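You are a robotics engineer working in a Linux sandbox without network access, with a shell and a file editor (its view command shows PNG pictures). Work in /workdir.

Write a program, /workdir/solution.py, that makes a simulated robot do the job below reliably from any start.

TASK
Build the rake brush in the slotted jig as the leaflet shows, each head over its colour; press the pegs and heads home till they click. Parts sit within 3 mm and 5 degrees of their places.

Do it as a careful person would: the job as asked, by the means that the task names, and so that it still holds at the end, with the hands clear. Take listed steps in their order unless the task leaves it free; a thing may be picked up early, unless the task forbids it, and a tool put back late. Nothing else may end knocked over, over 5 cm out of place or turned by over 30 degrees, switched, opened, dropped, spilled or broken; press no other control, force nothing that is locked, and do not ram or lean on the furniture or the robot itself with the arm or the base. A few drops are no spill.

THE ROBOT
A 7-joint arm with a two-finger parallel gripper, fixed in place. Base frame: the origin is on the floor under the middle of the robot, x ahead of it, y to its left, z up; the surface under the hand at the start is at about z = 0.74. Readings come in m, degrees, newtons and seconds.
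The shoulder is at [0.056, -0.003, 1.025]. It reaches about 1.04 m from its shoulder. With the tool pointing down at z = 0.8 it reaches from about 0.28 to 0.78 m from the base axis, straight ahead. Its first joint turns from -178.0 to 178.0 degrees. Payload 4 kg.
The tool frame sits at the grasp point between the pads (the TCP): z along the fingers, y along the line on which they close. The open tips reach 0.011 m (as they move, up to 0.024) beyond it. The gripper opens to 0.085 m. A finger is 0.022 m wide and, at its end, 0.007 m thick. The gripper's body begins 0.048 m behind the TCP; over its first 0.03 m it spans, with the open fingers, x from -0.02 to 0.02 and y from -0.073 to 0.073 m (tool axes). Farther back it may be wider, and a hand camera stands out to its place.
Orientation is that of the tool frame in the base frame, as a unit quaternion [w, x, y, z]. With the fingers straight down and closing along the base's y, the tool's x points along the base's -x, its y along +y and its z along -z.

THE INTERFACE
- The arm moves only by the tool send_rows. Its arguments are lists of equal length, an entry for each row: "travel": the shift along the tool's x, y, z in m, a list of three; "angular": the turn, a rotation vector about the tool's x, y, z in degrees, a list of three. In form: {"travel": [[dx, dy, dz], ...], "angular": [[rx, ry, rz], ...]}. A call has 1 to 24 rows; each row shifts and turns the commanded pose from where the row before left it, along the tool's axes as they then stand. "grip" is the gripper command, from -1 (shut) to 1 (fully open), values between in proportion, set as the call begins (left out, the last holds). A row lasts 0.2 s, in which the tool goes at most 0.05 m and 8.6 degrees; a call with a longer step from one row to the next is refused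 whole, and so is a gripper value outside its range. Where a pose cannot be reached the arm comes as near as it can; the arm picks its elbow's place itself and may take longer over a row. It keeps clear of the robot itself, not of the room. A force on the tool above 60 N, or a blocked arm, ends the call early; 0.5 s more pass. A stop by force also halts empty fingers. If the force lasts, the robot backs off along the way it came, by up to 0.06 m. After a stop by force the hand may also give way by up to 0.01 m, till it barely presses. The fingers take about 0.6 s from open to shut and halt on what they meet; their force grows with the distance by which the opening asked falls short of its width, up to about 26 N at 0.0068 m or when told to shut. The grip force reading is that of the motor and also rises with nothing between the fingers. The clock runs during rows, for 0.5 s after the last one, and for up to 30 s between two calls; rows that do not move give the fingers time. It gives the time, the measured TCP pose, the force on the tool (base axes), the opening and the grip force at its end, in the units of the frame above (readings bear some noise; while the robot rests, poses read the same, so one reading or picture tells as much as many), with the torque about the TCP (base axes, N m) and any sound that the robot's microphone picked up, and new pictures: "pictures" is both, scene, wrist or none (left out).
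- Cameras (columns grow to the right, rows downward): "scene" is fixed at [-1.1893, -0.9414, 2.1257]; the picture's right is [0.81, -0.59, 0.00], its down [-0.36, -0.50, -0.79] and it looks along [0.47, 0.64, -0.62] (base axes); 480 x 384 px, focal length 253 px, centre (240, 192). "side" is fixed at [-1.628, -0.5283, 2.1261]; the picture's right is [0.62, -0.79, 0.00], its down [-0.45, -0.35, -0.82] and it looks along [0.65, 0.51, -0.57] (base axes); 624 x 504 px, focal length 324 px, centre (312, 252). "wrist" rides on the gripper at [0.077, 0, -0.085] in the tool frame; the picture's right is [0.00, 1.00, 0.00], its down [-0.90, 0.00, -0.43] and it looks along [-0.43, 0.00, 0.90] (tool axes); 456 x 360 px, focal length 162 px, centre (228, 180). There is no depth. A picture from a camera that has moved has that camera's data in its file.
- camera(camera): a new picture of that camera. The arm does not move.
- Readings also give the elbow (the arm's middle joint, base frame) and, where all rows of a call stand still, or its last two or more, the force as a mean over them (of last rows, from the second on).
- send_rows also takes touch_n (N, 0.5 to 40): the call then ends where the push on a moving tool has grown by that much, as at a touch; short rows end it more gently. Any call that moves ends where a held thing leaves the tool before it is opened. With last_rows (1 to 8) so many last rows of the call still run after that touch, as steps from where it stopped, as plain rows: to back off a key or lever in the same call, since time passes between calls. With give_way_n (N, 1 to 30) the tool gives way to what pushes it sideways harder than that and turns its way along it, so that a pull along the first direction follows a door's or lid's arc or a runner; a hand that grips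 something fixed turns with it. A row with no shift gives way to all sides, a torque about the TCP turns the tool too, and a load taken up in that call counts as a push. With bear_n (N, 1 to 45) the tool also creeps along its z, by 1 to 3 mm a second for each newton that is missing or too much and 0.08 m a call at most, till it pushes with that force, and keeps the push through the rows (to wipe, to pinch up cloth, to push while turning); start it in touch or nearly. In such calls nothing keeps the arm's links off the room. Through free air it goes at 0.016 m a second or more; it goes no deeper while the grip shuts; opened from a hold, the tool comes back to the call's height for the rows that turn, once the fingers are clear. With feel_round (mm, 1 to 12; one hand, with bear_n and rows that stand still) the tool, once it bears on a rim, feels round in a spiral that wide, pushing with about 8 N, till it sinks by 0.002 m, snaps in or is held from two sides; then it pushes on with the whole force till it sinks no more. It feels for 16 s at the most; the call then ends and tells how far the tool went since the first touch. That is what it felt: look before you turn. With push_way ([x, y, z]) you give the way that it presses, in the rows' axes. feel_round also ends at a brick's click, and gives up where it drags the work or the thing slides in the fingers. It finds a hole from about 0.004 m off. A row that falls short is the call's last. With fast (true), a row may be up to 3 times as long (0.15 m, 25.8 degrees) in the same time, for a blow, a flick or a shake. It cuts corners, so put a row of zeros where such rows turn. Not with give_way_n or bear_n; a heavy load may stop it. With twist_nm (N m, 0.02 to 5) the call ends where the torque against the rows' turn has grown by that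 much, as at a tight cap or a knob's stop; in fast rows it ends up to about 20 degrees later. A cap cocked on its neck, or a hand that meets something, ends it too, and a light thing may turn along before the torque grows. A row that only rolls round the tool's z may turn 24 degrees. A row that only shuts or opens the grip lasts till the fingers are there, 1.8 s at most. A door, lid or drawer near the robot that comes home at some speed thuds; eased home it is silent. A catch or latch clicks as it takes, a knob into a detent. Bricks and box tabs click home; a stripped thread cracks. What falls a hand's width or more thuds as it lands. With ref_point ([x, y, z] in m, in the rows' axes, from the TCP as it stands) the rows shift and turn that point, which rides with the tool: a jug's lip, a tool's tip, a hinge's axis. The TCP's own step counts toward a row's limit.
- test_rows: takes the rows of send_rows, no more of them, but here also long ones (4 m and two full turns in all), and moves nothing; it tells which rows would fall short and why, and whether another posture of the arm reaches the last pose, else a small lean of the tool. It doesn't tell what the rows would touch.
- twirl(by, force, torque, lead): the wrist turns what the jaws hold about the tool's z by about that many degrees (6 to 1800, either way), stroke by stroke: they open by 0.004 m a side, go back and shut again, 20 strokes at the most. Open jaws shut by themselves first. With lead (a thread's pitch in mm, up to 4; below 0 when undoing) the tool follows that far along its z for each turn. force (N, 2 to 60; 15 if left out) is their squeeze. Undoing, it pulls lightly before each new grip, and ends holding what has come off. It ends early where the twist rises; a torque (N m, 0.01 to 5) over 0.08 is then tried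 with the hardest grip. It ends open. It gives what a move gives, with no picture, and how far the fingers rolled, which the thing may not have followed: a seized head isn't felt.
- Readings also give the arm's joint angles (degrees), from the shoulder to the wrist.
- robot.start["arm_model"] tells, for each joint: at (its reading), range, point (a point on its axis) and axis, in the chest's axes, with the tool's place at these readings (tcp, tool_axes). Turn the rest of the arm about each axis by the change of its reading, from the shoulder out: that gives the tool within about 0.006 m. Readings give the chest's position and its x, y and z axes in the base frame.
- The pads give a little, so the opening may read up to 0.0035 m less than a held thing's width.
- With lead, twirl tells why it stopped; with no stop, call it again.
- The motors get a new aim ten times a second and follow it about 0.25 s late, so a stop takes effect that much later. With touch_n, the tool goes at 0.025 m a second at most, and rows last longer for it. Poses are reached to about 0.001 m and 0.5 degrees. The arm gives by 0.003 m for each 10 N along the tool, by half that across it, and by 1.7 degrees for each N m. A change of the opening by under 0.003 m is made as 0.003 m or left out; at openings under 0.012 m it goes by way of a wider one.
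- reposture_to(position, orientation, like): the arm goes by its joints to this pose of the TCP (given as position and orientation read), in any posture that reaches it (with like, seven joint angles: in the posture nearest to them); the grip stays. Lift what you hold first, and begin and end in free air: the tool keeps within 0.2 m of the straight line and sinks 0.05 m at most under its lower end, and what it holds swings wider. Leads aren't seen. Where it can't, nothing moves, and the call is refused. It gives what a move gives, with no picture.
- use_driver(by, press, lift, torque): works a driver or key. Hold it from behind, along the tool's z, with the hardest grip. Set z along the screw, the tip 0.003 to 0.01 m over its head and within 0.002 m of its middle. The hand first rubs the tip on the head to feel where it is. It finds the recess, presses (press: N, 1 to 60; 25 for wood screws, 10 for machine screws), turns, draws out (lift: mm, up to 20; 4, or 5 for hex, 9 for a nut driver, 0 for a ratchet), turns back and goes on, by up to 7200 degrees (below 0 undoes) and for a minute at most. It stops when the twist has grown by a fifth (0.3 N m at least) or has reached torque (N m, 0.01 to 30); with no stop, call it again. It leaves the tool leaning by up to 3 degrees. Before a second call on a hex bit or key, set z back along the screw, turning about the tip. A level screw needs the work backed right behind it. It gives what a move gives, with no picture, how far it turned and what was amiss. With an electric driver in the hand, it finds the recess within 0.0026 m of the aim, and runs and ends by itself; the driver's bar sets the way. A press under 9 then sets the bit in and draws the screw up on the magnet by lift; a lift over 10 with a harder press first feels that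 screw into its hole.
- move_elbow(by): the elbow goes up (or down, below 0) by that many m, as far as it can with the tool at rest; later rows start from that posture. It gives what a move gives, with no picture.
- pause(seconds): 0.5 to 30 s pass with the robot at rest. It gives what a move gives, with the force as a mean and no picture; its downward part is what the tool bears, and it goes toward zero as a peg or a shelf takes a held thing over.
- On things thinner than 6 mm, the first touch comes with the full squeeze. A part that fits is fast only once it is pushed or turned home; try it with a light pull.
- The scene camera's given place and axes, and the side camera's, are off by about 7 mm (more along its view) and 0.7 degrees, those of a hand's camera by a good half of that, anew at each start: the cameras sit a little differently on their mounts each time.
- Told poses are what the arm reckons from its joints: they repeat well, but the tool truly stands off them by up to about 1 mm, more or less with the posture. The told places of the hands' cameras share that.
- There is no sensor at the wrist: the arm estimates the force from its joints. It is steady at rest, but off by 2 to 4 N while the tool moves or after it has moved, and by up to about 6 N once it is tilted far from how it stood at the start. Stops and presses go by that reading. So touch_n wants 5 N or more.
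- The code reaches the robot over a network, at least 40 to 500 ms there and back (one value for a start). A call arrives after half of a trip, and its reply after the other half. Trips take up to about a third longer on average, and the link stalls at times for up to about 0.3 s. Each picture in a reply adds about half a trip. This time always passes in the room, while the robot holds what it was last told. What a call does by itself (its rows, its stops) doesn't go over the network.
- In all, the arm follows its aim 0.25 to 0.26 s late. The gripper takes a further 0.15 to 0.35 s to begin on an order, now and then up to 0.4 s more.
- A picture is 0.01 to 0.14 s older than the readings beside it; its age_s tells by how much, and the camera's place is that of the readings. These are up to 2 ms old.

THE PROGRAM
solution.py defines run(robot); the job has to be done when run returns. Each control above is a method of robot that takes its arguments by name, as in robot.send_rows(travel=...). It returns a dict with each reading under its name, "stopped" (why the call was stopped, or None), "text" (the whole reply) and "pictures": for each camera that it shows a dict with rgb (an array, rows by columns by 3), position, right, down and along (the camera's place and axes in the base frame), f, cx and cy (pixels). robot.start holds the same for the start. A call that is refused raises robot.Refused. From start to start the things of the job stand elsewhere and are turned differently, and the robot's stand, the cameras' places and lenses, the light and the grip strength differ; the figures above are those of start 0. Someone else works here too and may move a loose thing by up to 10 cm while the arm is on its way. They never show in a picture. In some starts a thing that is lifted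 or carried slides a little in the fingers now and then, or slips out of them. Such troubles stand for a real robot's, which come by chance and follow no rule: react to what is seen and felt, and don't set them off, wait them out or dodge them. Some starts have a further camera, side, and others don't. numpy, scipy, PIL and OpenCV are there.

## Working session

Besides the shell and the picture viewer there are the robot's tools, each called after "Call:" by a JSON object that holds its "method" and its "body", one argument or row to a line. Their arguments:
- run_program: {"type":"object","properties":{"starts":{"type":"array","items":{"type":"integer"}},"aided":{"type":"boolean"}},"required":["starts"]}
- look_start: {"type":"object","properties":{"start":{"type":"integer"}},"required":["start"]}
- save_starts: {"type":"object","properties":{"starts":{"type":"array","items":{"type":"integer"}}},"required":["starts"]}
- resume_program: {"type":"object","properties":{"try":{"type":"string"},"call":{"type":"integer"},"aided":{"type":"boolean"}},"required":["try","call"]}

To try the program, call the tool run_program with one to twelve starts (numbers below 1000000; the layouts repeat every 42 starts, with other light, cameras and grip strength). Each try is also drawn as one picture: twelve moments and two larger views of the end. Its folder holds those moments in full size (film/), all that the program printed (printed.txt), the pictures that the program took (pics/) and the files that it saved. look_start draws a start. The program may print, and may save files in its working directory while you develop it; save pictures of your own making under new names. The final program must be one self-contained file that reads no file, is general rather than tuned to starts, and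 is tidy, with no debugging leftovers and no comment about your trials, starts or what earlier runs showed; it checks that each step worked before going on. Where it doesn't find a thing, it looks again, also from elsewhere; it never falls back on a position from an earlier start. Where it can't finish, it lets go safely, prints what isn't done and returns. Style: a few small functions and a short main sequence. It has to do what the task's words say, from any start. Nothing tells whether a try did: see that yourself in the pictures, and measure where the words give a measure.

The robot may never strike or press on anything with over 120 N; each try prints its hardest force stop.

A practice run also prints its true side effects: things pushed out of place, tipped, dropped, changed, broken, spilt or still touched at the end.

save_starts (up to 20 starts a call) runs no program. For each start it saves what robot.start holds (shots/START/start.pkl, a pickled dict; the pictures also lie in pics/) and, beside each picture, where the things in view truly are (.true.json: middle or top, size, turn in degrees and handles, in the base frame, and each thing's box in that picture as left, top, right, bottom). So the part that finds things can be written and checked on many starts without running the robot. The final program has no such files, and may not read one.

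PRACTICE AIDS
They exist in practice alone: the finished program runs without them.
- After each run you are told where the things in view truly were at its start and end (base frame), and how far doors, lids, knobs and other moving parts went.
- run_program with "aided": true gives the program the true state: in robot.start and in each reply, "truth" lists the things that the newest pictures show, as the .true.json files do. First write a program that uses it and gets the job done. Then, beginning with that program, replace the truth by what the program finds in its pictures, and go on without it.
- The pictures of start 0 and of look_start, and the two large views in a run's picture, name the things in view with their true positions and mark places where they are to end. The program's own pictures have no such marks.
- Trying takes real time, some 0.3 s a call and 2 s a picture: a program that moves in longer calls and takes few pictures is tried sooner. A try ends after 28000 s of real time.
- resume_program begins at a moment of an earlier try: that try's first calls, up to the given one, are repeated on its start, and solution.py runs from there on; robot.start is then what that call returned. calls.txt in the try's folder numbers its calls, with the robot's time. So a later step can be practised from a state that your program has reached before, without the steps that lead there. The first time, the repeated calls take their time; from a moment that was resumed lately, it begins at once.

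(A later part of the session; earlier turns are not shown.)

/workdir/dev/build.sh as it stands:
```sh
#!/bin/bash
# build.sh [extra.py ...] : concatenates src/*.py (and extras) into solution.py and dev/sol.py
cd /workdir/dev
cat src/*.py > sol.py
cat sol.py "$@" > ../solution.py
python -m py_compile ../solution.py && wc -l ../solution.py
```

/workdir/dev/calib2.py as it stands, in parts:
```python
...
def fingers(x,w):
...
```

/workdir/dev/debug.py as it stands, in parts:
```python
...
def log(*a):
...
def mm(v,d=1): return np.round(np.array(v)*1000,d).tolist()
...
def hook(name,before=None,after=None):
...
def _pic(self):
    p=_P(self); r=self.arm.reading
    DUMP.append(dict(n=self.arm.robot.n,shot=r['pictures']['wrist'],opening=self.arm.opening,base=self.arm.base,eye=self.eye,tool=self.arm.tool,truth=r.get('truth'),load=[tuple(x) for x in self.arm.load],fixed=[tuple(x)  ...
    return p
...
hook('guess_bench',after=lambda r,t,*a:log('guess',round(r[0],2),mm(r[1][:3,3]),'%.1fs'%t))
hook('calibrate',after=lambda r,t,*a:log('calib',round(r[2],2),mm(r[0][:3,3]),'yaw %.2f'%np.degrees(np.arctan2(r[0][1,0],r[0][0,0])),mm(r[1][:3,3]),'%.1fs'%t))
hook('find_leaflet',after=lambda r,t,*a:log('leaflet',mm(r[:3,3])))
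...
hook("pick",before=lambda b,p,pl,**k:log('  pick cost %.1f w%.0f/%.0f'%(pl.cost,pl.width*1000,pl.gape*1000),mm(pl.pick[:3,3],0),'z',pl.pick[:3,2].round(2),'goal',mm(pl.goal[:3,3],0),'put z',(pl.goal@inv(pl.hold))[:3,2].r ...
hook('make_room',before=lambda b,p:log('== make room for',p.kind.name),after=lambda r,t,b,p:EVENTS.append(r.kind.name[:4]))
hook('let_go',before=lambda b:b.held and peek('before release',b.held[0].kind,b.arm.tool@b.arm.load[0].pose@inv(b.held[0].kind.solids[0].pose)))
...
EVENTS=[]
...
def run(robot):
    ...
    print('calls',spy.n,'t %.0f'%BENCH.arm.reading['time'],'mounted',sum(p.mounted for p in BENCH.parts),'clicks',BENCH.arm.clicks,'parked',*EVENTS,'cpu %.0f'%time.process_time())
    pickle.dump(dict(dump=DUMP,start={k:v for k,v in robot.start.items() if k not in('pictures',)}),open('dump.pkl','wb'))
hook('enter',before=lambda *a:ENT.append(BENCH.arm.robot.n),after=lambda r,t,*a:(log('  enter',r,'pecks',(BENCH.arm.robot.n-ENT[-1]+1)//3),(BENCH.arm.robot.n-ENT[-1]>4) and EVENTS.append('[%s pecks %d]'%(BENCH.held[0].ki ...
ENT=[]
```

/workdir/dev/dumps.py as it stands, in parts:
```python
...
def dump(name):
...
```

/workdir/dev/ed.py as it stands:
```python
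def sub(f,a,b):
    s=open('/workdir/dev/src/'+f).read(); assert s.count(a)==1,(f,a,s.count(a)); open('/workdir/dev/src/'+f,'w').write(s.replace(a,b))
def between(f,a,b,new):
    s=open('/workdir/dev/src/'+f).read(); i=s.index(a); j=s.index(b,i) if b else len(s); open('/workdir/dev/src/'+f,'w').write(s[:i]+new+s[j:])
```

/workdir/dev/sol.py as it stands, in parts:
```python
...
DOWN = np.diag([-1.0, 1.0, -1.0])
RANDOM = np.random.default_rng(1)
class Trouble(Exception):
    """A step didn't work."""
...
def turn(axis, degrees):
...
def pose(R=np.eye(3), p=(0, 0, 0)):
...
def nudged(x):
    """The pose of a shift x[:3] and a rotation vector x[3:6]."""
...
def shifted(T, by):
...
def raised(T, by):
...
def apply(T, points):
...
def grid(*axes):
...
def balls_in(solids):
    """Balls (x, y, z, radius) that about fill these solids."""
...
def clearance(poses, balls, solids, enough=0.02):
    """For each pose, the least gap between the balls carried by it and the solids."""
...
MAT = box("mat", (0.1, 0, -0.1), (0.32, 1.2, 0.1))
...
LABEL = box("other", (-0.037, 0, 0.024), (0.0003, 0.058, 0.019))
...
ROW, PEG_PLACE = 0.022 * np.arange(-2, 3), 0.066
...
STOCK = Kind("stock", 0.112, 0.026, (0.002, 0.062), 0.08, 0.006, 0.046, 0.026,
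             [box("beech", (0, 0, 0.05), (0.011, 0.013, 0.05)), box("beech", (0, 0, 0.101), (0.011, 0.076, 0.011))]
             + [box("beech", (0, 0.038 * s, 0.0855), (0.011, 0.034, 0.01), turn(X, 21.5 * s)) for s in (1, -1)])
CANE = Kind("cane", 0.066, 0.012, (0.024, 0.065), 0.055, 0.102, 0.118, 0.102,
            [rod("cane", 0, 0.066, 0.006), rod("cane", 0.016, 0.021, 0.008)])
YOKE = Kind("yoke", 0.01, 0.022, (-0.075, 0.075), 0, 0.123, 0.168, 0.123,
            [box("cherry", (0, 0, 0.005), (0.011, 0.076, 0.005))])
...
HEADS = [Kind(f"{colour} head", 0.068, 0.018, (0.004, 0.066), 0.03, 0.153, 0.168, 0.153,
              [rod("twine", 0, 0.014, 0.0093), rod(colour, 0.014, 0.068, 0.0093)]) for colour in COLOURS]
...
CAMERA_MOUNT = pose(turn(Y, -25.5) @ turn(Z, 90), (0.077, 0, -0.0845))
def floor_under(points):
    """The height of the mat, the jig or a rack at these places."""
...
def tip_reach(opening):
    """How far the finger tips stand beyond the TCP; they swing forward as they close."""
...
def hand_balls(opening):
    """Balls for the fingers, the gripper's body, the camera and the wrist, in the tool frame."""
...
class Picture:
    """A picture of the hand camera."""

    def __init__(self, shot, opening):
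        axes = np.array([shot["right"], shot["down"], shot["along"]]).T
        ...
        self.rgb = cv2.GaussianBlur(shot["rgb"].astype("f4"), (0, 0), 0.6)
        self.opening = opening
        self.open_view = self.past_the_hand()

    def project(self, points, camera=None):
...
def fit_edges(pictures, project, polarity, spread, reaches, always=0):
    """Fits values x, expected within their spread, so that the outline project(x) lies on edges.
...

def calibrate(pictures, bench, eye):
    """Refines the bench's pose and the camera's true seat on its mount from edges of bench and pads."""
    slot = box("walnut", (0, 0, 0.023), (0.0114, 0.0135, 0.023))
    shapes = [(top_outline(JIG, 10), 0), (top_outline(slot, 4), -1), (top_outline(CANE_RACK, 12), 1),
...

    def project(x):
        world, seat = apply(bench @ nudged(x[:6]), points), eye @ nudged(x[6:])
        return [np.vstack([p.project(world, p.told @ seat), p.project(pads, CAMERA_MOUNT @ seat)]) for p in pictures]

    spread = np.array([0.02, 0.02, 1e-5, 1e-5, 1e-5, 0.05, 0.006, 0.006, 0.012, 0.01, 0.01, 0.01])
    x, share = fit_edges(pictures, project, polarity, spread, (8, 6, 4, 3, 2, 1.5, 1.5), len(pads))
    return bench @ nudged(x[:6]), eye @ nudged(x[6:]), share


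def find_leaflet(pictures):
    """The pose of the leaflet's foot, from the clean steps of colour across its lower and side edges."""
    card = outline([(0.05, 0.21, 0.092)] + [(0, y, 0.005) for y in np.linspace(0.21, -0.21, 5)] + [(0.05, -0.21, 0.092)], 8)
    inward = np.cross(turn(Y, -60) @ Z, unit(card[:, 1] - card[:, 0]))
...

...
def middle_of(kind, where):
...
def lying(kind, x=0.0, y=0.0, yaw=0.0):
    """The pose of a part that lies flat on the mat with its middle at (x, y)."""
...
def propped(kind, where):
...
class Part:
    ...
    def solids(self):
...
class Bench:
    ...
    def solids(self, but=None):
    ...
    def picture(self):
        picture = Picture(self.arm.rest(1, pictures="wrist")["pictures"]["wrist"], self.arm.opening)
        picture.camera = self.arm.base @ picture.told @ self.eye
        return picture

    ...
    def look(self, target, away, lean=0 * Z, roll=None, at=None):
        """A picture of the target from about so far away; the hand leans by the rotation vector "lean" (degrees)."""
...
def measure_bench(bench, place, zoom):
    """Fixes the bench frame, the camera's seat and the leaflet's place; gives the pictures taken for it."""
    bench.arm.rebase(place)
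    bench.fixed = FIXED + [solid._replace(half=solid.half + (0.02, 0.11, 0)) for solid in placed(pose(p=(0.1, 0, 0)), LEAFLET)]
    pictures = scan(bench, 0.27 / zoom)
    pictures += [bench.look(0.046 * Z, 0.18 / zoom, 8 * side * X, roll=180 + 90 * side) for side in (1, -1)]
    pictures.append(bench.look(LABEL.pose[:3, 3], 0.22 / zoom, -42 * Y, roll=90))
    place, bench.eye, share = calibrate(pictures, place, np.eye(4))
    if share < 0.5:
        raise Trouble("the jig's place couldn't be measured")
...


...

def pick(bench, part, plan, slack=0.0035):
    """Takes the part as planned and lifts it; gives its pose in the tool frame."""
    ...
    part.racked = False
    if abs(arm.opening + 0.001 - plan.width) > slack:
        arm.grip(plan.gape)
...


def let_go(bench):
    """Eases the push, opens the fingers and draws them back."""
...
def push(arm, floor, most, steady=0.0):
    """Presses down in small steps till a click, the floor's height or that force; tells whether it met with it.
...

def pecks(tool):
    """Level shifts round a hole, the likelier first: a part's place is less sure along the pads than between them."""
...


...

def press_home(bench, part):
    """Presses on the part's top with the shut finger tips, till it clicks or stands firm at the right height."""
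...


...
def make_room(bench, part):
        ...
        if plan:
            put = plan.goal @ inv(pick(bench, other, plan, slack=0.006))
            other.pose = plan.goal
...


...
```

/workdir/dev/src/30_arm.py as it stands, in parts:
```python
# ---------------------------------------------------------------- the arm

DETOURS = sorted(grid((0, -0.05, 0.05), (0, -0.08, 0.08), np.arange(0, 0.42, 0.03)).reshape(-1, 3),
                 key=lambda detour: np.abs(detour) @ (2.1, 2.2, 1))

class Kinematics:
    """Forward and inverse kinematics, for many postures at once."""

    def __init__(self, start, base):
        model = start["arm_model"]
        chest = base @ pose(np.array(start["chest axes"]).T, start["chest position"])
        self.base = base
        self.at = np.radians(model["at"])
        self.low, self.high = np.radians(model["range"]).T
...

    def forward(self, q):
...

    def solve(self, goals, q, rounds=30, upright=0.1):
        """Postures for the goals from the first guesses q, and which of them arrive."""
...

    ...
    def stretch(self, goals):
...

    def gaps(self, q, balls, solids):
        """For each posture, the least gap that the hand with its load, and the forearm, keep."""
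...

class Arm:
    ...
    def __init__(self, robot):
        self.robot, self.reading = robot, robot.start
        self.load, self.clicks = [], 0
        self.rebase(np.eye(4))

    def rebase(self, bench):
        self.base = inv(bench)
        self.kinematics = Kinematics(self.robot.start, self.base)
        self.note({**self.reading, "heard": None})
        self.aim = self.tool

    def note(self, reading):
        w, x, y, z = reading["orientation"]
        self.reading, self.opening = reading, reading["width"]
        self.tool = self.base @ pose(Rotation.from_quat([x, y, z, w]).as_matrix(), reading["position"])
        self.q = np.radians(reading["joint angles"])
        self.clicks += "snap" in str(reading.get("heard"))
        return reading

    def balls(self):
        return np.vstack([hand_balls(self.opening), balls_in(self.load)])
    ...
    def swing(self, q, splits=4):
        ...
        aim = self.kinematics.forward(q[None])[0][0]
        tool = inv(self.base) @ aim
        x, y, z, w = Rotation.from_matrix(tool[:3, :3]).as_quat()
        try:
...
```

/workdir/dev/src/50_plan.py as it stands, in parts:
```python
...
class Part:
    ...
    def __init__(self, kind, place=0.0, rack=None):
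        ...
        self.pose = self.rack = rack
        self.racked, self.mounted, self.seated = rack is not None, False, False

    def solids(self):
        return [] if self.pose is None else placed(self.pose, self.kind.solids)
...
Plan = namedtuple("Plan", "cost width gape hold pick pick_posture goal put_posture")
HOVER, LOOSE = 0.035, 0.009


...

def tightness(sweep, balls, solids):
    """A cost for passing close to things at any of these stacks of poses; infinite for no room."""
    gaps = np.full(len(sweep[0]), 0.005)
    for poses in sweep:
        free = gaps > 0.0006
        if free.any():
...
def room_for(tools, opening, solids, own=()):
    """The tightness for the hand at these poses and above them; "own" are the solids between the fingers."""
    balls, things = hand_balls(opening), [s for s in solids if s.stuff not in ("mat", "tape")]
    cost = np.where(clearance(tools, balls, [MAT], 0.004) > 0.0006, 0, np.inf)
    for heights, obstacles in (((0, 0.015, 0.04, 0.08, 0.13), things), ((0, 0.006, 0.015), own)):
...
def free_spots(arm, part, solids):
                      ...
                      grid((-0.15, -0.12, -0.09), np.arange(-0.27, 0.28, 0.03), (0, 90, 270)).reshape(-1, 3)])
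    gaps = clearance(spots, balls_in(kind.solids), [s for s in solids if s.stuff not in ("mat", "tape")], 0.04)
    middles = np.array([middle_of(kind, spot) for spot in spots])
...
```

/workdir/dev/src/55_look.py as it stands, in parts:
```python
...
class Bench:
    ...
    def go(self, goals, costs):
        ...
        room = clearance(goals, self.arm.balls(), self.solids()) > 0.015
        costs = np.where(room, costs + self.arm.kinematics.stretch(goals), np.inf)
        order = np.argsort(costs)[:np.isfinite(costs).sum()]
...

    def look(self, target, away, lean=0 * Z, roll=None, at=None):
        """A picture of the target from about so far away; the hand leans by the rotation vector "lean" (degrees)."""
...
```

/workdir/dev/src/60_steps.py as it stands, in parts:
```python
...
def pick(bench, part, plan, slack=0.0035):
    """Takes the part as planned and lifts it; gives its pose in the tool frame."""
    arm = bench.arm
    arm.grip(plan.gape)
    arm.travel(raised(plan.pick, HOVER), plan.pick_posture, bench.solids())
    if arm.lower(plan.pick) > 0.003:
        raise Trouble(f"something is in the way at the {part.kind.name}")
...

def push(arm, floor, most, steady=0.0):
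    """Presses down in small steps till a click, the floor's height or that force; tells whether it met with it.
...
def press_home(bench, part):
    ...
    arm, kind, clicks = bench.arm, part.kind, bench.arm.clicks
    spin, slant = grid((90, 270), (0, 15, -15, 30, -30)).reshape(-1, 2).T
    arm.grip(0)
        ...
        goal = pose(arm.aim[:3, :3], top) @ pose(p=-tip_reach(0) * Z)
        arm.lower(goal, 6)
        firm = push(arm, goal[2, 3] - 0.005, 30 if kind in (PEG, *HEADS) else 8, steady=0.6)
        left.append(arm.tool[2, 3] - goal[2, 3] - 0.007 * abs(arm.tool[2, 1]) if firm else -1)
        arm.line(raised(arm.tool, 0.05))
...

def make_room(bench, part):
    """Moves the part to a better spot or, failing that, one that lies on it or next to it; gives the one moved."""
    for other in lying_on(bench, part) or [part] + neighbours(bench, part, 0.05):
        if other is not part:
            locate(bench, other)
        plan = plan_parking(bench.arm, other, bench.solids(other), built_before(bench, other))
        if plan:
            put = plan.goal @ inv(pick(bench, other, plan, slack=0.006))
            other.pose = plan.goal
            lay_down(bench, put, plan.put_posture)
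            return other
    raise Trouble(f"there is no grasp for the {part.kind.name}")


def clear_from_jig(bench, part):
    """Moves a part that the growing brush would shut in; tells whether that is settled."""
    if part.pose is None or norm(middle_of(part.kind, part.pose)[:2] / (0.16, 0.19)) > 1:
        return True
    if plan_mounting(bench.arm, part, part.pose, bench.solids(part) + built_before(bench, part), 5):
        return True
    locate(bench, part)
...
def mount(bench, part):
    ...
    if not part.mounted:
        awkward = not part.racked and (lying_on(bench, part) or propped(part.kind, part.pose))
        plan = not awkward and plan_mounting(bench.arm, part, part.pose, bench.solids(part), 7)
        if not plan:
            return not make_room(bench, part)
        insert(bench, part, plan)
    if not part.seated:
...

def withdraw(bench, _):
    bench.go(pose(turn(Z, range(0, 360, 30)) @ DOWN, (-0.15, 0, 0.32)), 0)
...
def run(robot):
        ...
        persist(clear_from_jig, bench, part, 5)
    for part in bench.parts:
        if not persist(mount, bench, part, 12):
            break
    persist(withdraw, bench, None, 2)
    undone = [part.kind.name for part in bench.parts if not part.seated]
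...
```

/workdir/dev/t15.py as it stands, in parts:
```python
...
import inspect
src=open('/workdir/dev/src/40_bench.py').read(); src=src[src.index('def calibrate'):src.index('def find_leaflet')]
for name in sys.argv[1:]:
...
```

```bash
cd /workdir/dev; cp -r src ../src_022b; cat > /tmp/e1.py <<'EOF'
exec(open('/workdir/dev/ed.py').read())
# --- joint offsets
sub('30_arm.py','''    def __init__(self, start, base):
        model''','''    def __init__(self, start, base, offsets=0):
        model''')
sub('30_arm.py','''np.radians(model["at"])''','''np.radians(model["at"]) - offsets''')
sub('30_arm.py','''    def solve(self, goals, q''','''    def errors(self, q, offsets):
        """What takes the told poses at these postures to the true ones, if the joints read off by the offsets."""
        return self.forward(q + offsets)[0] @ inv(self.forward(q)[0])

    def solve(self, goals, q''')
sub('30_arm.py','''    def rebase(self, bench):
        self.base = inv(bench)
        self.kinematics = Kinematics(self.robot.start, self.base)
        self.note({**self.reading, "heard": None})
        self.aim = self.tool
''','''    def rebase(self, bench, offsets=0):
        self.base, self.offsets = inv(bench), offsets
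        self.kinematics = Kinematics(self.robot.start, self.base, offsets)
        self.note({**self.reading, "heard": None})
        self.aim = self.tool

    def frame(self, q):
        """What takes poses told at this posture into the bench frame."""
        return self.kinematics.errors(q[None] - self.offsets, self.offsets)[0] @ self.base
''')
sub('30_arm.py','''        self.reading, self.opening = reading, reading["width"]
        self.tool = self.base @ pose(Rotation.from_quat([x, y, z, w]).as_matrix(), reading["position"])
        self.q = np.radians(reading["joint angles"])
''','''        self.reading, self.opening, self.q = reading, reading["width"], np.radians(reading["joint angles"])
        self.tool = self.frame(self.q) @ pose(Rotation.from_quat([x, y, z, w]).as_matrix(), reading["position"])
''')
sub('30_arm.py','''        tool = inv(self.base) @ aim
''','''        tool = inv(self.frame(q)) @ aim
''')
sub('30_arm.py','''# ---------------------------------------------------------------- the arm
''','''

# ---------------------------------------------------------------- the arm
''')
sub('40_bench.py','''    def __init__(self, shot, opening):''','''    def __init__(self, shot, opening, q):''')
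sub('40_bench.py','''        self.opening = opening
''','''        self.opening, self.q = opening, q
''')
sub('40_bench.py','''def calibrate(pictures, bench, eye):
    """Refines the bench's pose and the camera's true seat on its mount from edges of bench and pads."""
''','''def calibrate(pictures, arm):
    """The bench's pose, the camera's true seat and the joints' offsets from edges of bench and pads, and their fit."""
''')
between('40_bench.py','''    def project(x):
        world, seat''','def find_leaflet','''    def project(x):
        world, seat = apply(nudged(x[:6]), points), nudged(x[6:12])
        frames = arm.kinematics.errors(np.array([p.q for p in pictures]), x[12:]) @ arm.base
        return [np.vstack([p.project(world, frame @ p.told @ seat), p.project(pads, CAMERA_MOUNT @ seat)])
                for p, frame in zip(pictures, frames)]

    spread = np.array([0.02, 0.02, 1e-5, 1e-5, 1e-5, 0.05] + [0.006, 0.006, 0.012, 0.01, 0.01, 0.01] + [0.002] * 7)
    x, share = fit_edges(pictures, project, polarity, spread, (8, 6, 4, 3, 2, 1.5, 1.5), len(pads))
    return inv(arm.base) @ nudged(x[:6]), nudged(x[6:12]), x[12:], share


''')
sub('55_look.py','''        picture = Picture(self.arm.rest(1, pictures="wrist")["pictures"]["wrist"], self.arm.opening)
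        picture.camera = self.arm.base @ picture.told @ self.eye
''','''        picture = Picture(self.arm.rest(1, pictures="wrist")["pictures"]["wrist"], self.arm.opening, self.arm.q)
        picture.camera = self.arm.frame(picture.q) @ picture.told @ self.eye
''')
sub('55_look.py','''    place, bench.eye, share = calibrate(pictures, place, np.eye(4))
''','''    place, bench.eye, offsets, share = calibrate(pictures, bench.arm)
''')
sub('55_look.py','''    bench.arm.rebase(place)
    for picture in pictures:
        picture.camera = bench.arm.base @ picture.told @ bench.eye
''','''    bench.arm.rebase(place, offsets)
    for picture in pictures:
        picture.camera = bench.arm.frame(picture.q) @ picture.told @ bench.eye
''')
sub('55_look.py','''    pictures += [bench.look(0.046 * Z, 0.18 / zoom, 8 * side * X, roll=180 + 90 * side) for side in (1, -1)]
    pictures.append(bench.look(LABEL.pose[:3, 3], 0.22 / zoom, -42 * Y, roll=90))
''','''    for lean, roll in ((-35 * X - 20 * Y, 180), (8 * X, 270), (35 * X - 20 * Y, 180), (-8 * X, 90)):
        pictures.append(bench.look(0.046 * Z, 0.2 / zoom, lean, roll))
    pictures.append(bench.look(LABEL.pose[:3, 3], 0.22 / zoom, -42 * Y, roll=90))
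''')
# --- entering
between('60_steps.py','def pecks(tool):','def press_home','''def spiral(pitch, radius):
    """Level shifts along a spiral, about one pitch apart."""
    radii = pitch * np.sqrt(np.arange(np.pi * (radius / pitch) ** 2) / np.pi)
    return radii[:, None] * (turn(Z, 360 * radii / pitch) @ X)


def enter(arm, put, rim):
    """Lowers the tool toward "put"; tells whether the held part got past the rim, met with the tool at that height.

    On the rim it feels round for the hole, with a push so light that the part doesn't turn in the fingers.
    """
    arm.lower(raised(put, rim + 0.006 - put[2, 3]))
    shifts, tried, level = spiral(0.0019, 0.007), 0, arm.tool[2, 3]
    while arm.tool[2, 3] > rim - 0.006:
        if tried == len(shifts):
            return False
        arm.line(shifted(put, shifts[tried] + (arm.tool[2, 3] - 0.003 - put[2, 3]) * Z))
        sank = arm.tool[2, 3] < level - 0.0011
        if sank and tried:
            put = shifted(put, (arm.tool - put)[:3, 3] * (1, 1, 0))
        tried, level = (0, arm.tool[2, 3]) if sank else (tried + 1, level)
    arm.lower(put, step=0.003)
    return True


def insert(bench, part, plan):
    """Brings the part over its place and lowers it in, as far as it goes while it is held."""
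    arm, kind, clicks = bench.arm, part.kind, bench.arm.clicks
    put, depth = plan.goal @ inv(pick(bench, part, plan)), kind.entry - kind.release
    arm.travel(raised(put, depth + 0.02), plan.put_posture, bench.solids(part))
    if not enter(arm, put, put[2, 3] + depth):
        raise Trouble(f"the {kind.name} didn't go in")
    firm = kind is STOCK or push(arm, put[2, 3] - 0.004, 28 if kind in HEADS else 8)
    left = arm.tool[2, 3] - put[2, 3]
    if arm.clicks == clicks and not (firm and left < depth - 0.007):
        raise Trouble(f"the {kind.name} missed its place")
    let_go(bench)
    part.pose, part.mounted = part.home, True
    part.seated = arm.clicks > clicks or kind in (CANE, YOKE) and left < 0.003


''')
sub('60_steps.py','''def pick(bench, part, plan, slack=0.0035):''','''def pick(bench, part, plan, rough=False):''')
sub('60_steps.py','''    if abs(arm.opening + 0.001 - plan.width) > slack:''','''    if not (0.003 < arm.opening < plan.width + 0.009 if rough else abs(arm.opening + 0.001 - plan.width) < 0.0035):''')
sub('60_steps.py','slack=0.006','rough=True')
EOF
python /tmp/e1.py; cat load.py | head -20; grep -n "Picture(" *.py | grep -v sol.py
```

```text
import sys,time,pickle; sys.path.insert(0,'/workdir/dev')
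exec(open('/workdir/dev/sol.py').read()); exec(open('/workdir/dev/truthparts.py').read())
from data import survey
from montage import montage
CAL=pickle.load(open('/workdir/dev/calib.pkl','rb'))
def load(s):
    d=survey(s); b,eye,L=CAL[s]
    pics=[Picture(l['pic'],0.085) for l in d['log']]
    for p in pics: p.camera=inv(b)@p.told@eye
    parts,leaf=true_parts(d['truth'],inv(b))
    return d,pics,parts,leaf
dumps.py:6:        p=Picture(e['shot'],e['opening']); p.camera=e['base']@p.told@e['eye']; e['pic']=p; return p
load.py:8:    pics=[Picture(l['pic'],0.085) for l in d['log']]
prep.py:8:    pics=[Picture(l['pic'],0.085) for l in d['log']]
prep.py:9:    worth,bench=guess_bench([Picture(d['start']['pictures']['wrist'],0.085)]+pics[:3],0.74); t1=time.time()
prep.py:21:    sh=dict(d['log'][0]['pic']); m=Picture(sh,w).open_view
t17.py:5:    for shot,o,cam in c['pics']: pics.append(Picture(shot,o)); pics[-1].camera=cam
t6.py:6:    p=Picture(sh,0.085); c=apply(T,[0,0,-0.1]); u=p.project(c); d=norm(p.camera[:3,3]-c); z=400/(0.3*p.focal/d)
```

```bash
cd /workdir/dev; cat > /tmp/e2.py <<'EOF'
exec(open('/workdir/dev/ed.py').read())
sub('50_plan.py','''        self.racked, self.mounted, self.seated = rack is not None, False, False
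''','''        self.racked, self.mounted, self.seated = rack is not None, False, False
        self.attempts = 0
''')
sub('50_plan.py','''HOVER, LOOSE = 0.035, 0.009
''','''HOVER, LOOSE, STROKE = 0.035, 0.009, 0.06
''')
sub('50_plan.py','''def tightness(sweep, balls, solids):
    """A cost for passing close to things at any of these stacks of poses; infinite for no room."""
    gaps = np.full(len(sweep[0]), 0.005)
    for poses in sweep:
''','''def above_the_mat(solids):
    return [s for s in solids if s.stuff not in ("mat", "tape")]


def tightness(stacks, balls, solids):
    """A cost for passing close to things at any of these stacks of poses; infinite for no room."""
    gaps = np.full(len(stacks[0]), 0.005)
    for poses in stacks:
''')
sub('50_plan.py','''[s for s in solids if s.stuff not in ("mat", "tape")]
    cost''','''above_the_mat(solids)
    cost''')
sub('50_plan.py','''[s for s in solids if s.stuff not in ("mat", "tape")], 0.04)''','''above_the_mat(solids), 0.04)''')
s=open('/workdir/dev/src/50_plan.py').read()
s+='''

def plan_shove(arm, part, solids):
    """The shut fingers' first pose, its posture and the level stroke that push a part into the open; or None."""
    things, hand = above_the_mat(solids), hand_balls(0)
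    balls, middle = balls_in(part.solids()), middle_of(part.kind, part.pose)
    ways = turn(Z, range(0, 360, 15)) @ X
    gaps = np.array([clearance(pose(p=share * STROKE * ways + 0.002 * Z), balls, things, 0.05) for share in (0.2, 0.5, 0.8)])
    open_way = (gaps.min(0) > -0.005) & (middle[0] + STROKE * ways[:, 0] > -0.17)
    behind = np.max((middle - balls[:, :3]) @ ways.T + balls[:, 3:], 0) + 0.013
    i, slant, side, spin = grid(np.flatnonzero(open_way), (5, 20, 35, 50, 62), range(0, 360, 20),
                                range(0, 360, 30)).reshape(-1, 4).T.astype(int)
    if not len(i):
        return None
    R = turn(Z, side) @ turn(Y, slant) @ turn(Z, spin - side) @ DOWN
    tools, strokes = tools_at(R, middle - behind[i, None] * ways[i], 0.012, 0)[0], STROKE * ways[i]
    way_in = [tools @ pose(p=-back * Z) for back in (0, 0.02, 0.05, 0.08)]
    costs = (RANDOM.uniform(0, 1, len(ways)) - 80 * gaps[-1] + ways[:, 0])[i] + slant / 60 + arm.kinematics.stretch(tools)
    costs += tightness(way_in[:2], hand, part.solids())
    costs += tightness(way_in + [shifted(tools, share * strokes) for share in (0.25, 0.5, 0.75, 1)], hand, things)
    costs += np.where(clearance(tools, hand, [MAT]) > 0.0006, 0, np.inf)
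    best = arm.kinematics.cheapest(tools, costs, arm.q)
    return best and (tools[best[0]], best[1], strokes[best[0]])
'''
open('/workdir/dev/src/50_plan.py','w').write(s)
sub('30_arm.py','''    def gaps(self, q''','''    def cheapest(self, goals, costs, near):
        """The number of the goal that is best by its cost and its strain, and its posture; None if none is in reach."""
        costs = costs + self.stretch(goals)
        for batch in np.split(np.argsort(costs)[:np.isfinite(costs).sum()], (24, 120, 400)):
            if len(batch):
                postures, strain = self.postures(goals[batch], near)
                best = np.argmin(costs[batch] + strain)
                if np.isfinite(strain[best]):
                    return batch[best], postures[best]
        return None

    def gaps(self, q''')
sub('50_plan.py',''' + slant / 60 + arm.kinematics.stretch(tools)''',''' + slant / 60''')
between('55_look.py','''        costs = np.where(room, costs''','''    def look(''','''        best = self.arm.kinematics.cheapest(goals, np.where(room, costs, np.inf), self.arm.q)
        if not best:
            raise Trouble("no free pose is within reach")
        self.arm.travel(goals[best[0]], best[1], self.solids())

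''')
sub('60_steps.py','''    arm = bench.arm
    arm.grip(plan.gape)
''','''    arm = bench.arm
    part.attempts += 1
    arm.grip(plan.gape)
''')
sub('60_steps.py','''def push(arm, floor''','''def shove(bench, part, start, posture, stroke):
    """Pushes a lying part along the mat with the shut finger tips."""
    arm, back = bench.arm, pose(p=-0.08 * Z)
    arm.grip(0)
    arm.travel(start @ back, posture, bench.solids())
    if arm.lower(start) < 0.003:
        arm.line(shifted(start, stroke), step=0.003, touch_n=10)
        part.pose = shifted(part.pose, 0.7 * stroke)
    arm.line(raised(start, 0.002))
    arm.line(start @ back)


def push(arm, floor''')
between('60_steps.py','def make_room','def clear_from_jig','''def make_room(bench, part):
    """Moves the part to a better spot or, failing that, one that lies on it or next to it; gives the one moved."""
    for other in lying_on(bench, part) or [part] + neighbours(bench, part, 0.05):
        if other is not part:
            locate(bench, other)
        plan = other.attempts < 4 and plan_parking(bench.arm, other, bench.solids(other), built_before(bench, other))
        if plan:
            put = plan.goal @ inv(pick(bench, other, plan, rough=True))
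            other.pose, other.attempts = plan.goal, 0
            lay_down(bench, put, plan.put_posture)
            return other
    part.attempts = 0
    plan = plan_shove(bench.arm, part, bench.solids(part))
    if not plan:
        raise Trouble(f"the fingers can't get at the {part.kind.name}")
    shove(bench, part, *plan)
    return None


''')
sub('60_steps.py','''        awkward = not part.racked and (lying_on(bench, part) or propped(part.kind, part.pose))
        plan = not awkward and plan_mounting(bench.arm, part, part.pose, bench.solids(part), 7)
        if not plan:
            return not make_room(bench, part)
''','''        awkward = not part.racked and (part.attempts > 1 or lying_on(bench, part) or propped(part.kind, part.pose))
        plan = not awkward and plan_mounting(bench.arm, part, part.pose, bench.solids(part), 7)
        if not plan:
            make_room(bench, part)
            return False
''')
# press_home: any slant that has room
between('60_steps.py','''    spin, slant = grid((90, 270)''','''        arm.lower(goal, 6)''','''    slant, side, spin = grid((0, 15, 30), range(0, 360, 90), (90, 270)).reshape(-1, 3).T
    R = turn(Z, side) @ turn(Y, slant) @ turn(Z, spin - side) @ DOWN
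    arm.grip(0)
    left = []
    for y in (-PEG_PLACE, PEG_PLACE) if kind is YOKE else (0,):
        top = apply(part.home, (0, y, kind.length))
        goals = pose(R, top) @ pose(p=-tip_reach(0) * Z)
        bench.go(raised(goals, 0.06), slant / 10 + side % 180 / 90 + room_for(raised(goals, 0.007), 0, bench.solids(part)))
        goal = pose(arm.aim[:3, :3], top) @ pose(p=-tip_reach(0) * Z)
''')
sub('60_steps.py','''- 0.007 * abs(arm.tool[2, 1]) if firm''','''- np.abs(arm.tool[2, :2]) @ (0.0065, 0.007) if firm''')
sub('30_arm.py','''        self.load, self.clicks = [], 0
''','''        self.load, self.clicks, self.pops = [], 0, 0
''')
sub('30_arm.py','''        return reading

    def balls''','''        self.pops += "pop" in str(reading.get("heard"))
        return reading

    def balls''')
between('60_steps.py','''    for part in bench.parts:
        if not persist(mount''','''    persist(withdraw''','''    if build(bench) and bench.arm.pops:
        for part in bench.parts:
            part.seated = part.kind in (STOCK, CANE, YOKE)
        build(bench)
''')
sub('60_steps.py','''def withdraw(''','''def build(bench):
    return all(part.seated or persist(mount, bench, part, 14) for part in bench.parts)


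def withdraw(''')
s=open('debug.py').read()
s=s.replace("opening=self.arm.opening,base","opening=self.arm.opening,q=self.arm.q,offsets=self.arm.offsets,base")
s=s.replace("log('calib',round(r[2],2),","log('calib',round(r[3],2),np.degrees(r[2]).round(2),")
s=s.replace("EVENTS.append(r.kind.name[:4]))","EVENTS.append(r.kind.name[:4] if r else 'SHOVE'))")
s=s.replace("    pickle.dump(","    for e in DUMP: e['frame']=BENCH.arm.frame(e['q'])\n    pickle.dump(")
i=s.index("hook('enter'")
s=s[:i]+'''def _ent(r,t,arm,put,rim):
    n=arm.robot.n-ENT[-1]; log('  enter',r,'calls',n,'off',mm((arm.tool-put)[:3,3]))
    if n>10: EVENTS.append('[%s %d %s]'%(BENCH.held[0].kind.name[:4],n,mm((arm.tool-put)[:2,3],0)))
hook('enter',before=lambda *a:ENT.append(BENCH.arm.robot.n),after=_ent)
ENT=[]
'''
open('debug.py','w').write(s)
s=open('dumps.py').read()
s=s.replace("Picture(e['shot'],e['opening']); p.camera=e['base']@","Picture(e['shot'],e['opening'],e.get('q')); p.camera=e.get('frame',e['base'])@")
open('dumps.py','w').write(s)
s=open('load.py').read(); open('load.py','w').write(s.replace("0.085)","0.085,None)"))
EOF
python /tmp/e2.py; ./build.sh debug.py
cat > t29.py <<'EOF'
# coverage: random lying parts near the built brush; which can be mounted / parked / shoved
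exec(open('/workdir/dev/t20.py').read().split("if __name__")[0])
import sys
name,kind,N=sys.argv[1],sys.argv[2],int(sys.argv[3]); b=offline_bench(name,9999); rng=np.random.default_rng(int(sys.argv[4]) if len(sys.argv)>4 else 0)
k={'peg':8,'head':12,'cane':4}[kind]; part=b.parts[k]
for i,p in enumerate(b.parts): p.pose=p.home if i<k else None; p.mounted=i<k; p.racked=False
res=[]
while len(res)<N:
    x,y=rng.uniform(-0.08,0.13),rng.uniform(-0.16,0.16); w=lying(part.kind,x,y,rng.uniform(0,360)); w=raised(w,floor_under(middle_of(part.kind,w)))
    g=clearance(w[None],balls_in(part.kind.solids),above_the_mat(b.solids(part)))[0]
    if g<-0.001 or (g>0.006): continue
    part.pose=w; t=time.time()
    r='park' if plan_parking(b.arm,part,b.solids(part)) else None
    t1=time.time()-t
    if not r:
        s=plan_shove(b.arm,part,b.solids(part)); r='shove %s z%s'%((s[2]*1000).round(),s[0][:3,2].round(1)) if s else 'NONE'
        print((middle_of(part.kind,w)*1000).round(),w[:2,2].round(1),r,'%.1fs %.1fs'%(t1,time.time()-t-t1),flush=True)
    res.append(r[:4])
print({r:res.count(r) for r in set(res)})
EOF
timeout 500 python t29.py 022_start14 peg 30; timeout 300 python t29.py 022_start14 head 20
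```

```text
1482 ../solution.py
[ -8. -22.  52.] [ 1.  -0.2] shove [ -0. -60.   0.] z[ 0.8  0.3 -0.5] 13.3s 8.0s
[-15. -74.   6.] [ 0.7 -0.8] shove [-58. -16.   0.] z[ 0.1  0.6 -0.8] 16.3s 10.2s
[17.  2. 52.] [ 0.2 -1. ] NONE 17.1s 7.3s
{'NONE': 1, 'shov': 2, 'park': 27}
[47. 73.  9.] [-1.  -0.3] NONE 11.9s 0.3s
{'NONE': 1, 'park': 19}
```

```bash
cd /workdir/dev; cat > /tmp/e3.py <<'EOF'
exec(open('/workdir/dev/ed.py').read())
sub('50_plan.py','''HOVER, LOOSE, STROKE = 0.035, 0.009, 0.06
''','''HOVER, LOOSE = 0.035, 0.009
''')
between('50_plan.py','def plan_shove',None,'''def plan_shove(arm, part, solids, count=20000):
    """The shut fingers' first pose, its posture and the level stroke that push a part into the open; or None."""
    things, hand = above_the_mat(solids), hand_balls(0)
    balls, middle = balls_in(part.solids()), middle_of(part.kind, part.pose)
    heading, length, aside, slant, side, spin = RANDOM.uniform((0, 0.02, -0.012, 0, 0, 0),
                                                               (360, 0.07, 0.012, 65, 360, 360), (count, 6)).T
    ways = turn(Z, heading) @ X
    strokes = length[:, None] * ways
    gaps = np.array([clearance(pose(p=share * strokes + 0.002 * Z), balls, things, 0.05) for share in (0.2, 0.5, 0.8)])
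    behind = np.max((middle - balls[:, :3]) @ ways.T + balls[:, 3:], 0) + 0.011
    R = turn(Z, side) @ turn(Y, slant) @ turn(Z, spin) @ DOWN
    tools, _ = tools_at(R, middle - behind[:, None] * ways + aside[:, None] * np.cross(Z, ways), 0.012, 0)
    usable = (gaps.min(0) > -0.006) & (middle[0] + strokes[:, 0] > -0.17) & (clearance(tools, hand, [MAT]) > 0.0006)
    costs = (ways[:, 0] - 80 * gaps[-1] - 20 * length + 100 * np.abs(aside) + slant / 60)[usable]
    tools, strokes = tools[usable], strokes[usable]
    way_in = [tools @ pose(p=-back * Z) for back in (0, 0.02, 0.05, 0.08)]
    costs += tightness(way_in[:2], hand, part.solids())
    costs += tightness(way_in + [shifted(tools, share * strokes) for share in (0.25, 0.5, 0.75, 1)], hand, things)
    best = arm.kinematics.cheapest(tools, costs, arm.q)
    return best and (tools[best[0]], best[1], strokes[best[0]])
''')
EOF
python /tmp/e3.py; ./build.sh debug.py
cat > t30.py <<'EOF'
exec(open('/workdir/dev/t20.py').read().split("if __name__")[0])
import resource
for name,k,L in (('022_start14',8,[(-8,-22,-11),(-15,-74,-50),(17,2,-78),(-4,97,90)]),('022_start14',12,[(47,73,197),(111,90,90)]),('022_start15',12,[(111,90,90)]),('022_start13',8,[(-4,97,90),(-4,97,0)])):
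    b=offline_bench(name,9999); part=b.parts[k]
    for i,p in enumerate(b.parts): p.pose=p.home if i<k else None; p.mounted=i<k; p.racked=False
    for x,y,yaw in L:
        w=lying(part.kind,x/1000,y/1000,yaw); part.pose=raised(w,floor_under(middle_of(part.kind,w))); t=time.time()
        s=plan_shove(b.arm,part,b.solids(part)); print(name,x,y,'shove %s z%s'%((s[2]*1000).round(),s[0][:3,2].round(1)) if s else 'NONE','%.1fs'%(time.time()-t),resource.getrusage(0).ru_maxrss//1000,flush=True)
EOF
timeout 500 python t30.py
```

```text
1481 ../solution.py
022_start14 -8 -22 shove [ -4. -68.   0.] z[ 0.6 -0.7 -0.4] 11.0s 485
022_start14 -15 -74 shove [-63. -28.   0.] z[ 0.3  0.4 -0.9] 13.1s 613
022_start14 17 2 shove [ 15. -64.   0.] z[-0.2 -0.8 -0.6] 8.1s 613
022_start14 -4 97 shove [-62.  27.   0.] z[ 0.4 -0.3 -0.8] 7.5s 615
022_start14 47 73 shove [-31.   7.   0.] z[-0.  -0.3 -1. ] 4.4s 615
022_start14 111 90 shove [-2. 24.  0.] z[ 0.2  0.6 -0.8] 4.5s 615
022_start15 111 90 shove [  0. -56.   0.] z[ 0.4 -0.7 -0.6] 3.7s 616
022_start13 -4 97 shove [-64.  18.   0.] z[ 0.4 -0.4 -0.8] 7.1s 616
022_start13 -4 97 shove [-66.   8.   0.] z[ 0.5 -0.7 -0.5] 5.2s 617
```

```bash
cd /workdir/dev; cat > /tmp/e4.py <<'EOF'
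exec(open('/workdir/dev/ed.py').read())
sub('50_plan.py','count=20000','count=10000')
sub('60_steps.py','''        part.pose = shifted(part.pose, 0.7 * stroke)
    arm.line(raised(start, 0.002))
''','''        part.pose = shifted(part.pose, 0.7 * stroke)
        arm.line(raised(start, 0.002))
''')
EOF
python /tmp/e4.py; ./build.sh debug.py
```

```text
1481 ../solution.py
```

Call:
{"method": "run_program", "body": {
  "starts": [18,13],
  "aided": true
}}

```text
start 18: the program ran to its end; ended at 1296 s after 811 calls; force stops 0; side effects: none; picture: runs/024_start18/film.png
truly, at the start (base frame, m): brush stock middle [0.546, 0.097, 0.751], turned -96.0 degrees; brush yoke middle [0.548, -0.206, 0.745], turned -5.0 degrees; short cane middle [0.737, 0.181, 0.778], turned -90.0 degrees; short cane middle [0.737, 0.14, 0.778], turned -90.0 degrees; short cane middle [0.737, 0.099, 0.778], turned -90.0 degrees; short cane middle [0.737, 0.058, 0.778], turned -90.0 degrees; pine brush head middle [0.795, -0.314, 0.749], turned 38.0 degrees; rush brush head middle [0.505, -0.134, 0.749], turned 55.0 degrees; heather brush head middle [0.545, -0.171, 0.755], turned 152.0 degrees; hemp brush head middle [0.542, -0.05, 0.749], turned -156.0 degrees; locking peg middle [0.853, 0.23, 0.746], turned 132.0 degrees; twine bridle middle [0.56, 0.335, 0.749], turned -90.0 degrees
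truly, at the end (base frame, m): brush stock middle [0.67, -0.05, 0.802], turned -90.0 degrees; brush yoke middle [0.67, -0.05, 0.868], turned 90.0 degrees; short cane middle [0.67, -0.006, 0.875], turned 179.0 degrees; short cane middle [0.67, -0.028, 0.875], turned 179.0 degrees; short cane middle [0.67, -0.05, 0.875], turned 180.0 degrees; short cane middle [0.67, -0.072, 0.875], turned -93.0 degrees; short cane middle [0.67, -0.094, 0.875], turned -91.0 degrees; pine brush head middle [0.67, -0.028, 0.928], turned 88.0 degrees; rush brush head middle [0.67, -0.05, 0.928], turned 91.0 degrees; heather brush head middle [0.67, -0.072, 0.928], turned 104.0 degrees; hemp brush head middle [0.67, -0.094, 0.928], turned 92.0 degrees; locking peg middle [0.67, -0.116, 0.866], turned -127.0 degrees; locking peg middle [0.67, 0.016, 0.867], turned 132.0 degrees; rake brush leaflet middle [0.894, -0.05, 0.873], turned -90.0 degrees
Trying again: the fingers missed the flax head.
Trying again: a part slipped out of the fingers.
The brush is built.
calls 811 t 1296 mounted 14 clicks 7 parked flax heat peg peg [heat 28 [3.0, 0.0]] [rush 12 [2.0, 2.0]] [pine 12 [0.0, -1.0]] cpu 133

start 13: the program ran to its end; ended at 3401 s after 1573 calls; force stops 1, the hardest at 62 N; side effects: none; picture: runs/024_start13/film.png
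truly, at the start (base frame, m): brush stock middle [0.557, 0.04, 0.751], turned -73.0 degrees; brush yoke middle [0.733, -0.1, 0.745], turned 96.0 degrees; short cane middle [0.737, 0.172, 0.778], turned -90.0 degrees; short cane middle [0.737, 0.131, 0.778], turned -90.0 degrees; short cane middle [0.737, 0.09, 0.778], turned -90.0 degrees; short cane middle [0.737, 0.049, 0.778], turned -90.0 degrees; short cane middle [0.737, 0.008, 0.778], turned -90.0 degrees; flax brush head middle [0.742, -0.448, 0.749], turned 73.0 degrees; pine brush head middle [0.552, -0.276, 0.749], turned 4.0 degrees; rush brush head middle [0.529, -0.118, 0.749], turned 45.0 degrees; heather brush head middle [0.753, -0.193, 0.755], turned -7.0 degrees; hemp brush head middle [0.578, -0.124, 0.749], turned -171.0 degrees; locking peg middle [0.658, 0.012, 0.746], turned -101.0 degrees; locking peg middle [0.553, -0.227, 0.746], turned 3.0 degrees; twine bridle middle [0.56, 0.285, 0.749], turned -90.0 degrees; brass collar middle [0.56, 0.36, 0.751], turned -90.0 degrees
truly, at the end (base frame, m): brush stock middle [0.702, -0.171, 0.769], turned -89.0 degrees; brush yoke middle [0.769, -0.17, 0.753], turned 88.0 degrees; short cane middle [0.772, -0.127, 0.751], turned 54.0 degrees; short cane middle [0.773, -0.149, 0.751], turned 48.0 degrees; short cane middle [0.774, -0.171, 0.752], turned -47.0 degrees; short cane middle [0.775, -0.193, 0.752], turned -89.0 degrees; short cane middle [0.774, -0.215, 0.752], turned -89.0 degrees; flax brush head middle [0.742, -0.448, 0.749], turned 73.0 degrees; pine brush head middle [0.542, -0.336, 0.749], turned 71.0 degrees; rush brush head middle [0.528, -0.227, 0.749], turned 19.0 degrees; hemp brush head middle [0.492, -0.182, 0.749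], turned -163.0 degrees; locking peg middle [0.784, -0.106, 0.749], turned 88.0 degrees; rake brush leaflet middle [0.901, -0.098, 0.873], turned -88.0 degrees
Trying again: the peg missed its place.
Trying again: the arm was stopped: the force on the tool passed its limit at 62 N (the readings are from after the stop); the commanded pose is now the measured one.
Trying again: the peg isn't in its place.
Trying again: the peg isn't in its place.
Trying again: something is in the way at the peg.
Trying again: the peg isn't in its place.
Trying again: the peg isn't in its place.
Trying again: something is in the way at the peg.
Trying again: the peg isn't in its place.
Trying again: the peg isn't in its place.
Trying again: the peg isn't in its place.
Trying again: the peg isn't in its place.
Trying again: the peg isn't in its place.
Not in place: peg, hemp head, heather head, rush head, pine head, flax head.
calls 1573 t 3400 mounted 8 clicks 1 parked heat yoke peg hemp SHOVE cpu 628
```

```bash
cd /workdir; grep -n "calib\|!!\|enter\|snap\|pop\|thud\|== " runs/024_start13/log.txt | cut -c1-190 | head -70
```

```text
41:calib 0.9 [-0.   -0.02 -0.03 -0.04 -0.07  0.07  0.03] [670.1, -99.9, 740.0] yaw 0.06 [-2.5, -6.9, 8.8] 0.5s
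72:== make room for yoke
112:== make room for yoke
145:== make room for peg
178:== make room for hemp head
209:== mount stock
240:  enter True calls 7 off [0.1, -0.1, 0.1]
267:== mount cane
287:  enter True calls 7 off [-0.0, -0.1, 0.2]
307:== mount cane
327:  enter True calls 7 off [-0.3, -0.1, -0.0]
347:== mount cane
367:  enter True calls 7 off [0.5, 0.1, 0.0]
387:== mount cane
409:  enter True calls 8 off [0.4, 0.0, -0.1]
428:== mount cane
448:  enter True calls 7 off [-0.2, 0.1, -0.3]
468:== mount yoke
494:  enter True calls 7 off [-0.0, -0.4, 0.2]
513:== mount peg
542:  enter True calls 8 off [0.1, -1.3, 2.7]
566:   #447 t796 send  [-0.1, -67.6, 169.0] w0.0 [-0.1, -4.6, 13.1]  {'heard': 'snap'}
577:== mount peg
607:  enter True calls 7 off [0.1, 1.1, 3.3]
614:!! mount the peg missed its place
654:== mount peg
765:!! locate the peg wasn't found
775:!! press_home the peg isn't in its place
815:== mount peg
921:!! locate the peg wasn't found
931:!! press_home the peg isn't in its place
933:   #702 t1353 send {'grip': 1.0} [-0.4, 65.6, 244.4] w85.1 [1.6, -1.0, -0.6]  {'heard': 'thud, thud', 'stops so far': '1, the hardest at 62 N'}
967:== mount peg
986:== make room for peg
993:!! pick something is in the way at the peg
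1029:== mount peg
1130:!! locate the peg wasn't found
1139:!! press_home the peg isn't in its place
1176:== mount peg
1209:== make room for peg
1220:== mount peg
1316:!! locate the peg wasn't found
1325:!! press_home the peg isn't in its place
1361:== mount peg
1414:== make room for peg
1422:!! pick something is in the way at the peg
1458:== mount peg
1581:!! locate the peg wasn't found
1590:!! press_home the peg isn't in its place
1626:== mount peg
1740:!! locate the peg wasn't found
1751:!! press_home the peg isn't in its place
1785:== mount peg
1907:!! locate the peg wasn't found
1916:!! press_home the peg isn't in its place
1950:== mount peg
2051:!! locate the peg wasn't found
2062:!! press_home the peg isn't in its place
2099:== mount peg
2195:!! locate the peg wasn't found
2206:!! press_home the peg isn't in its place
```

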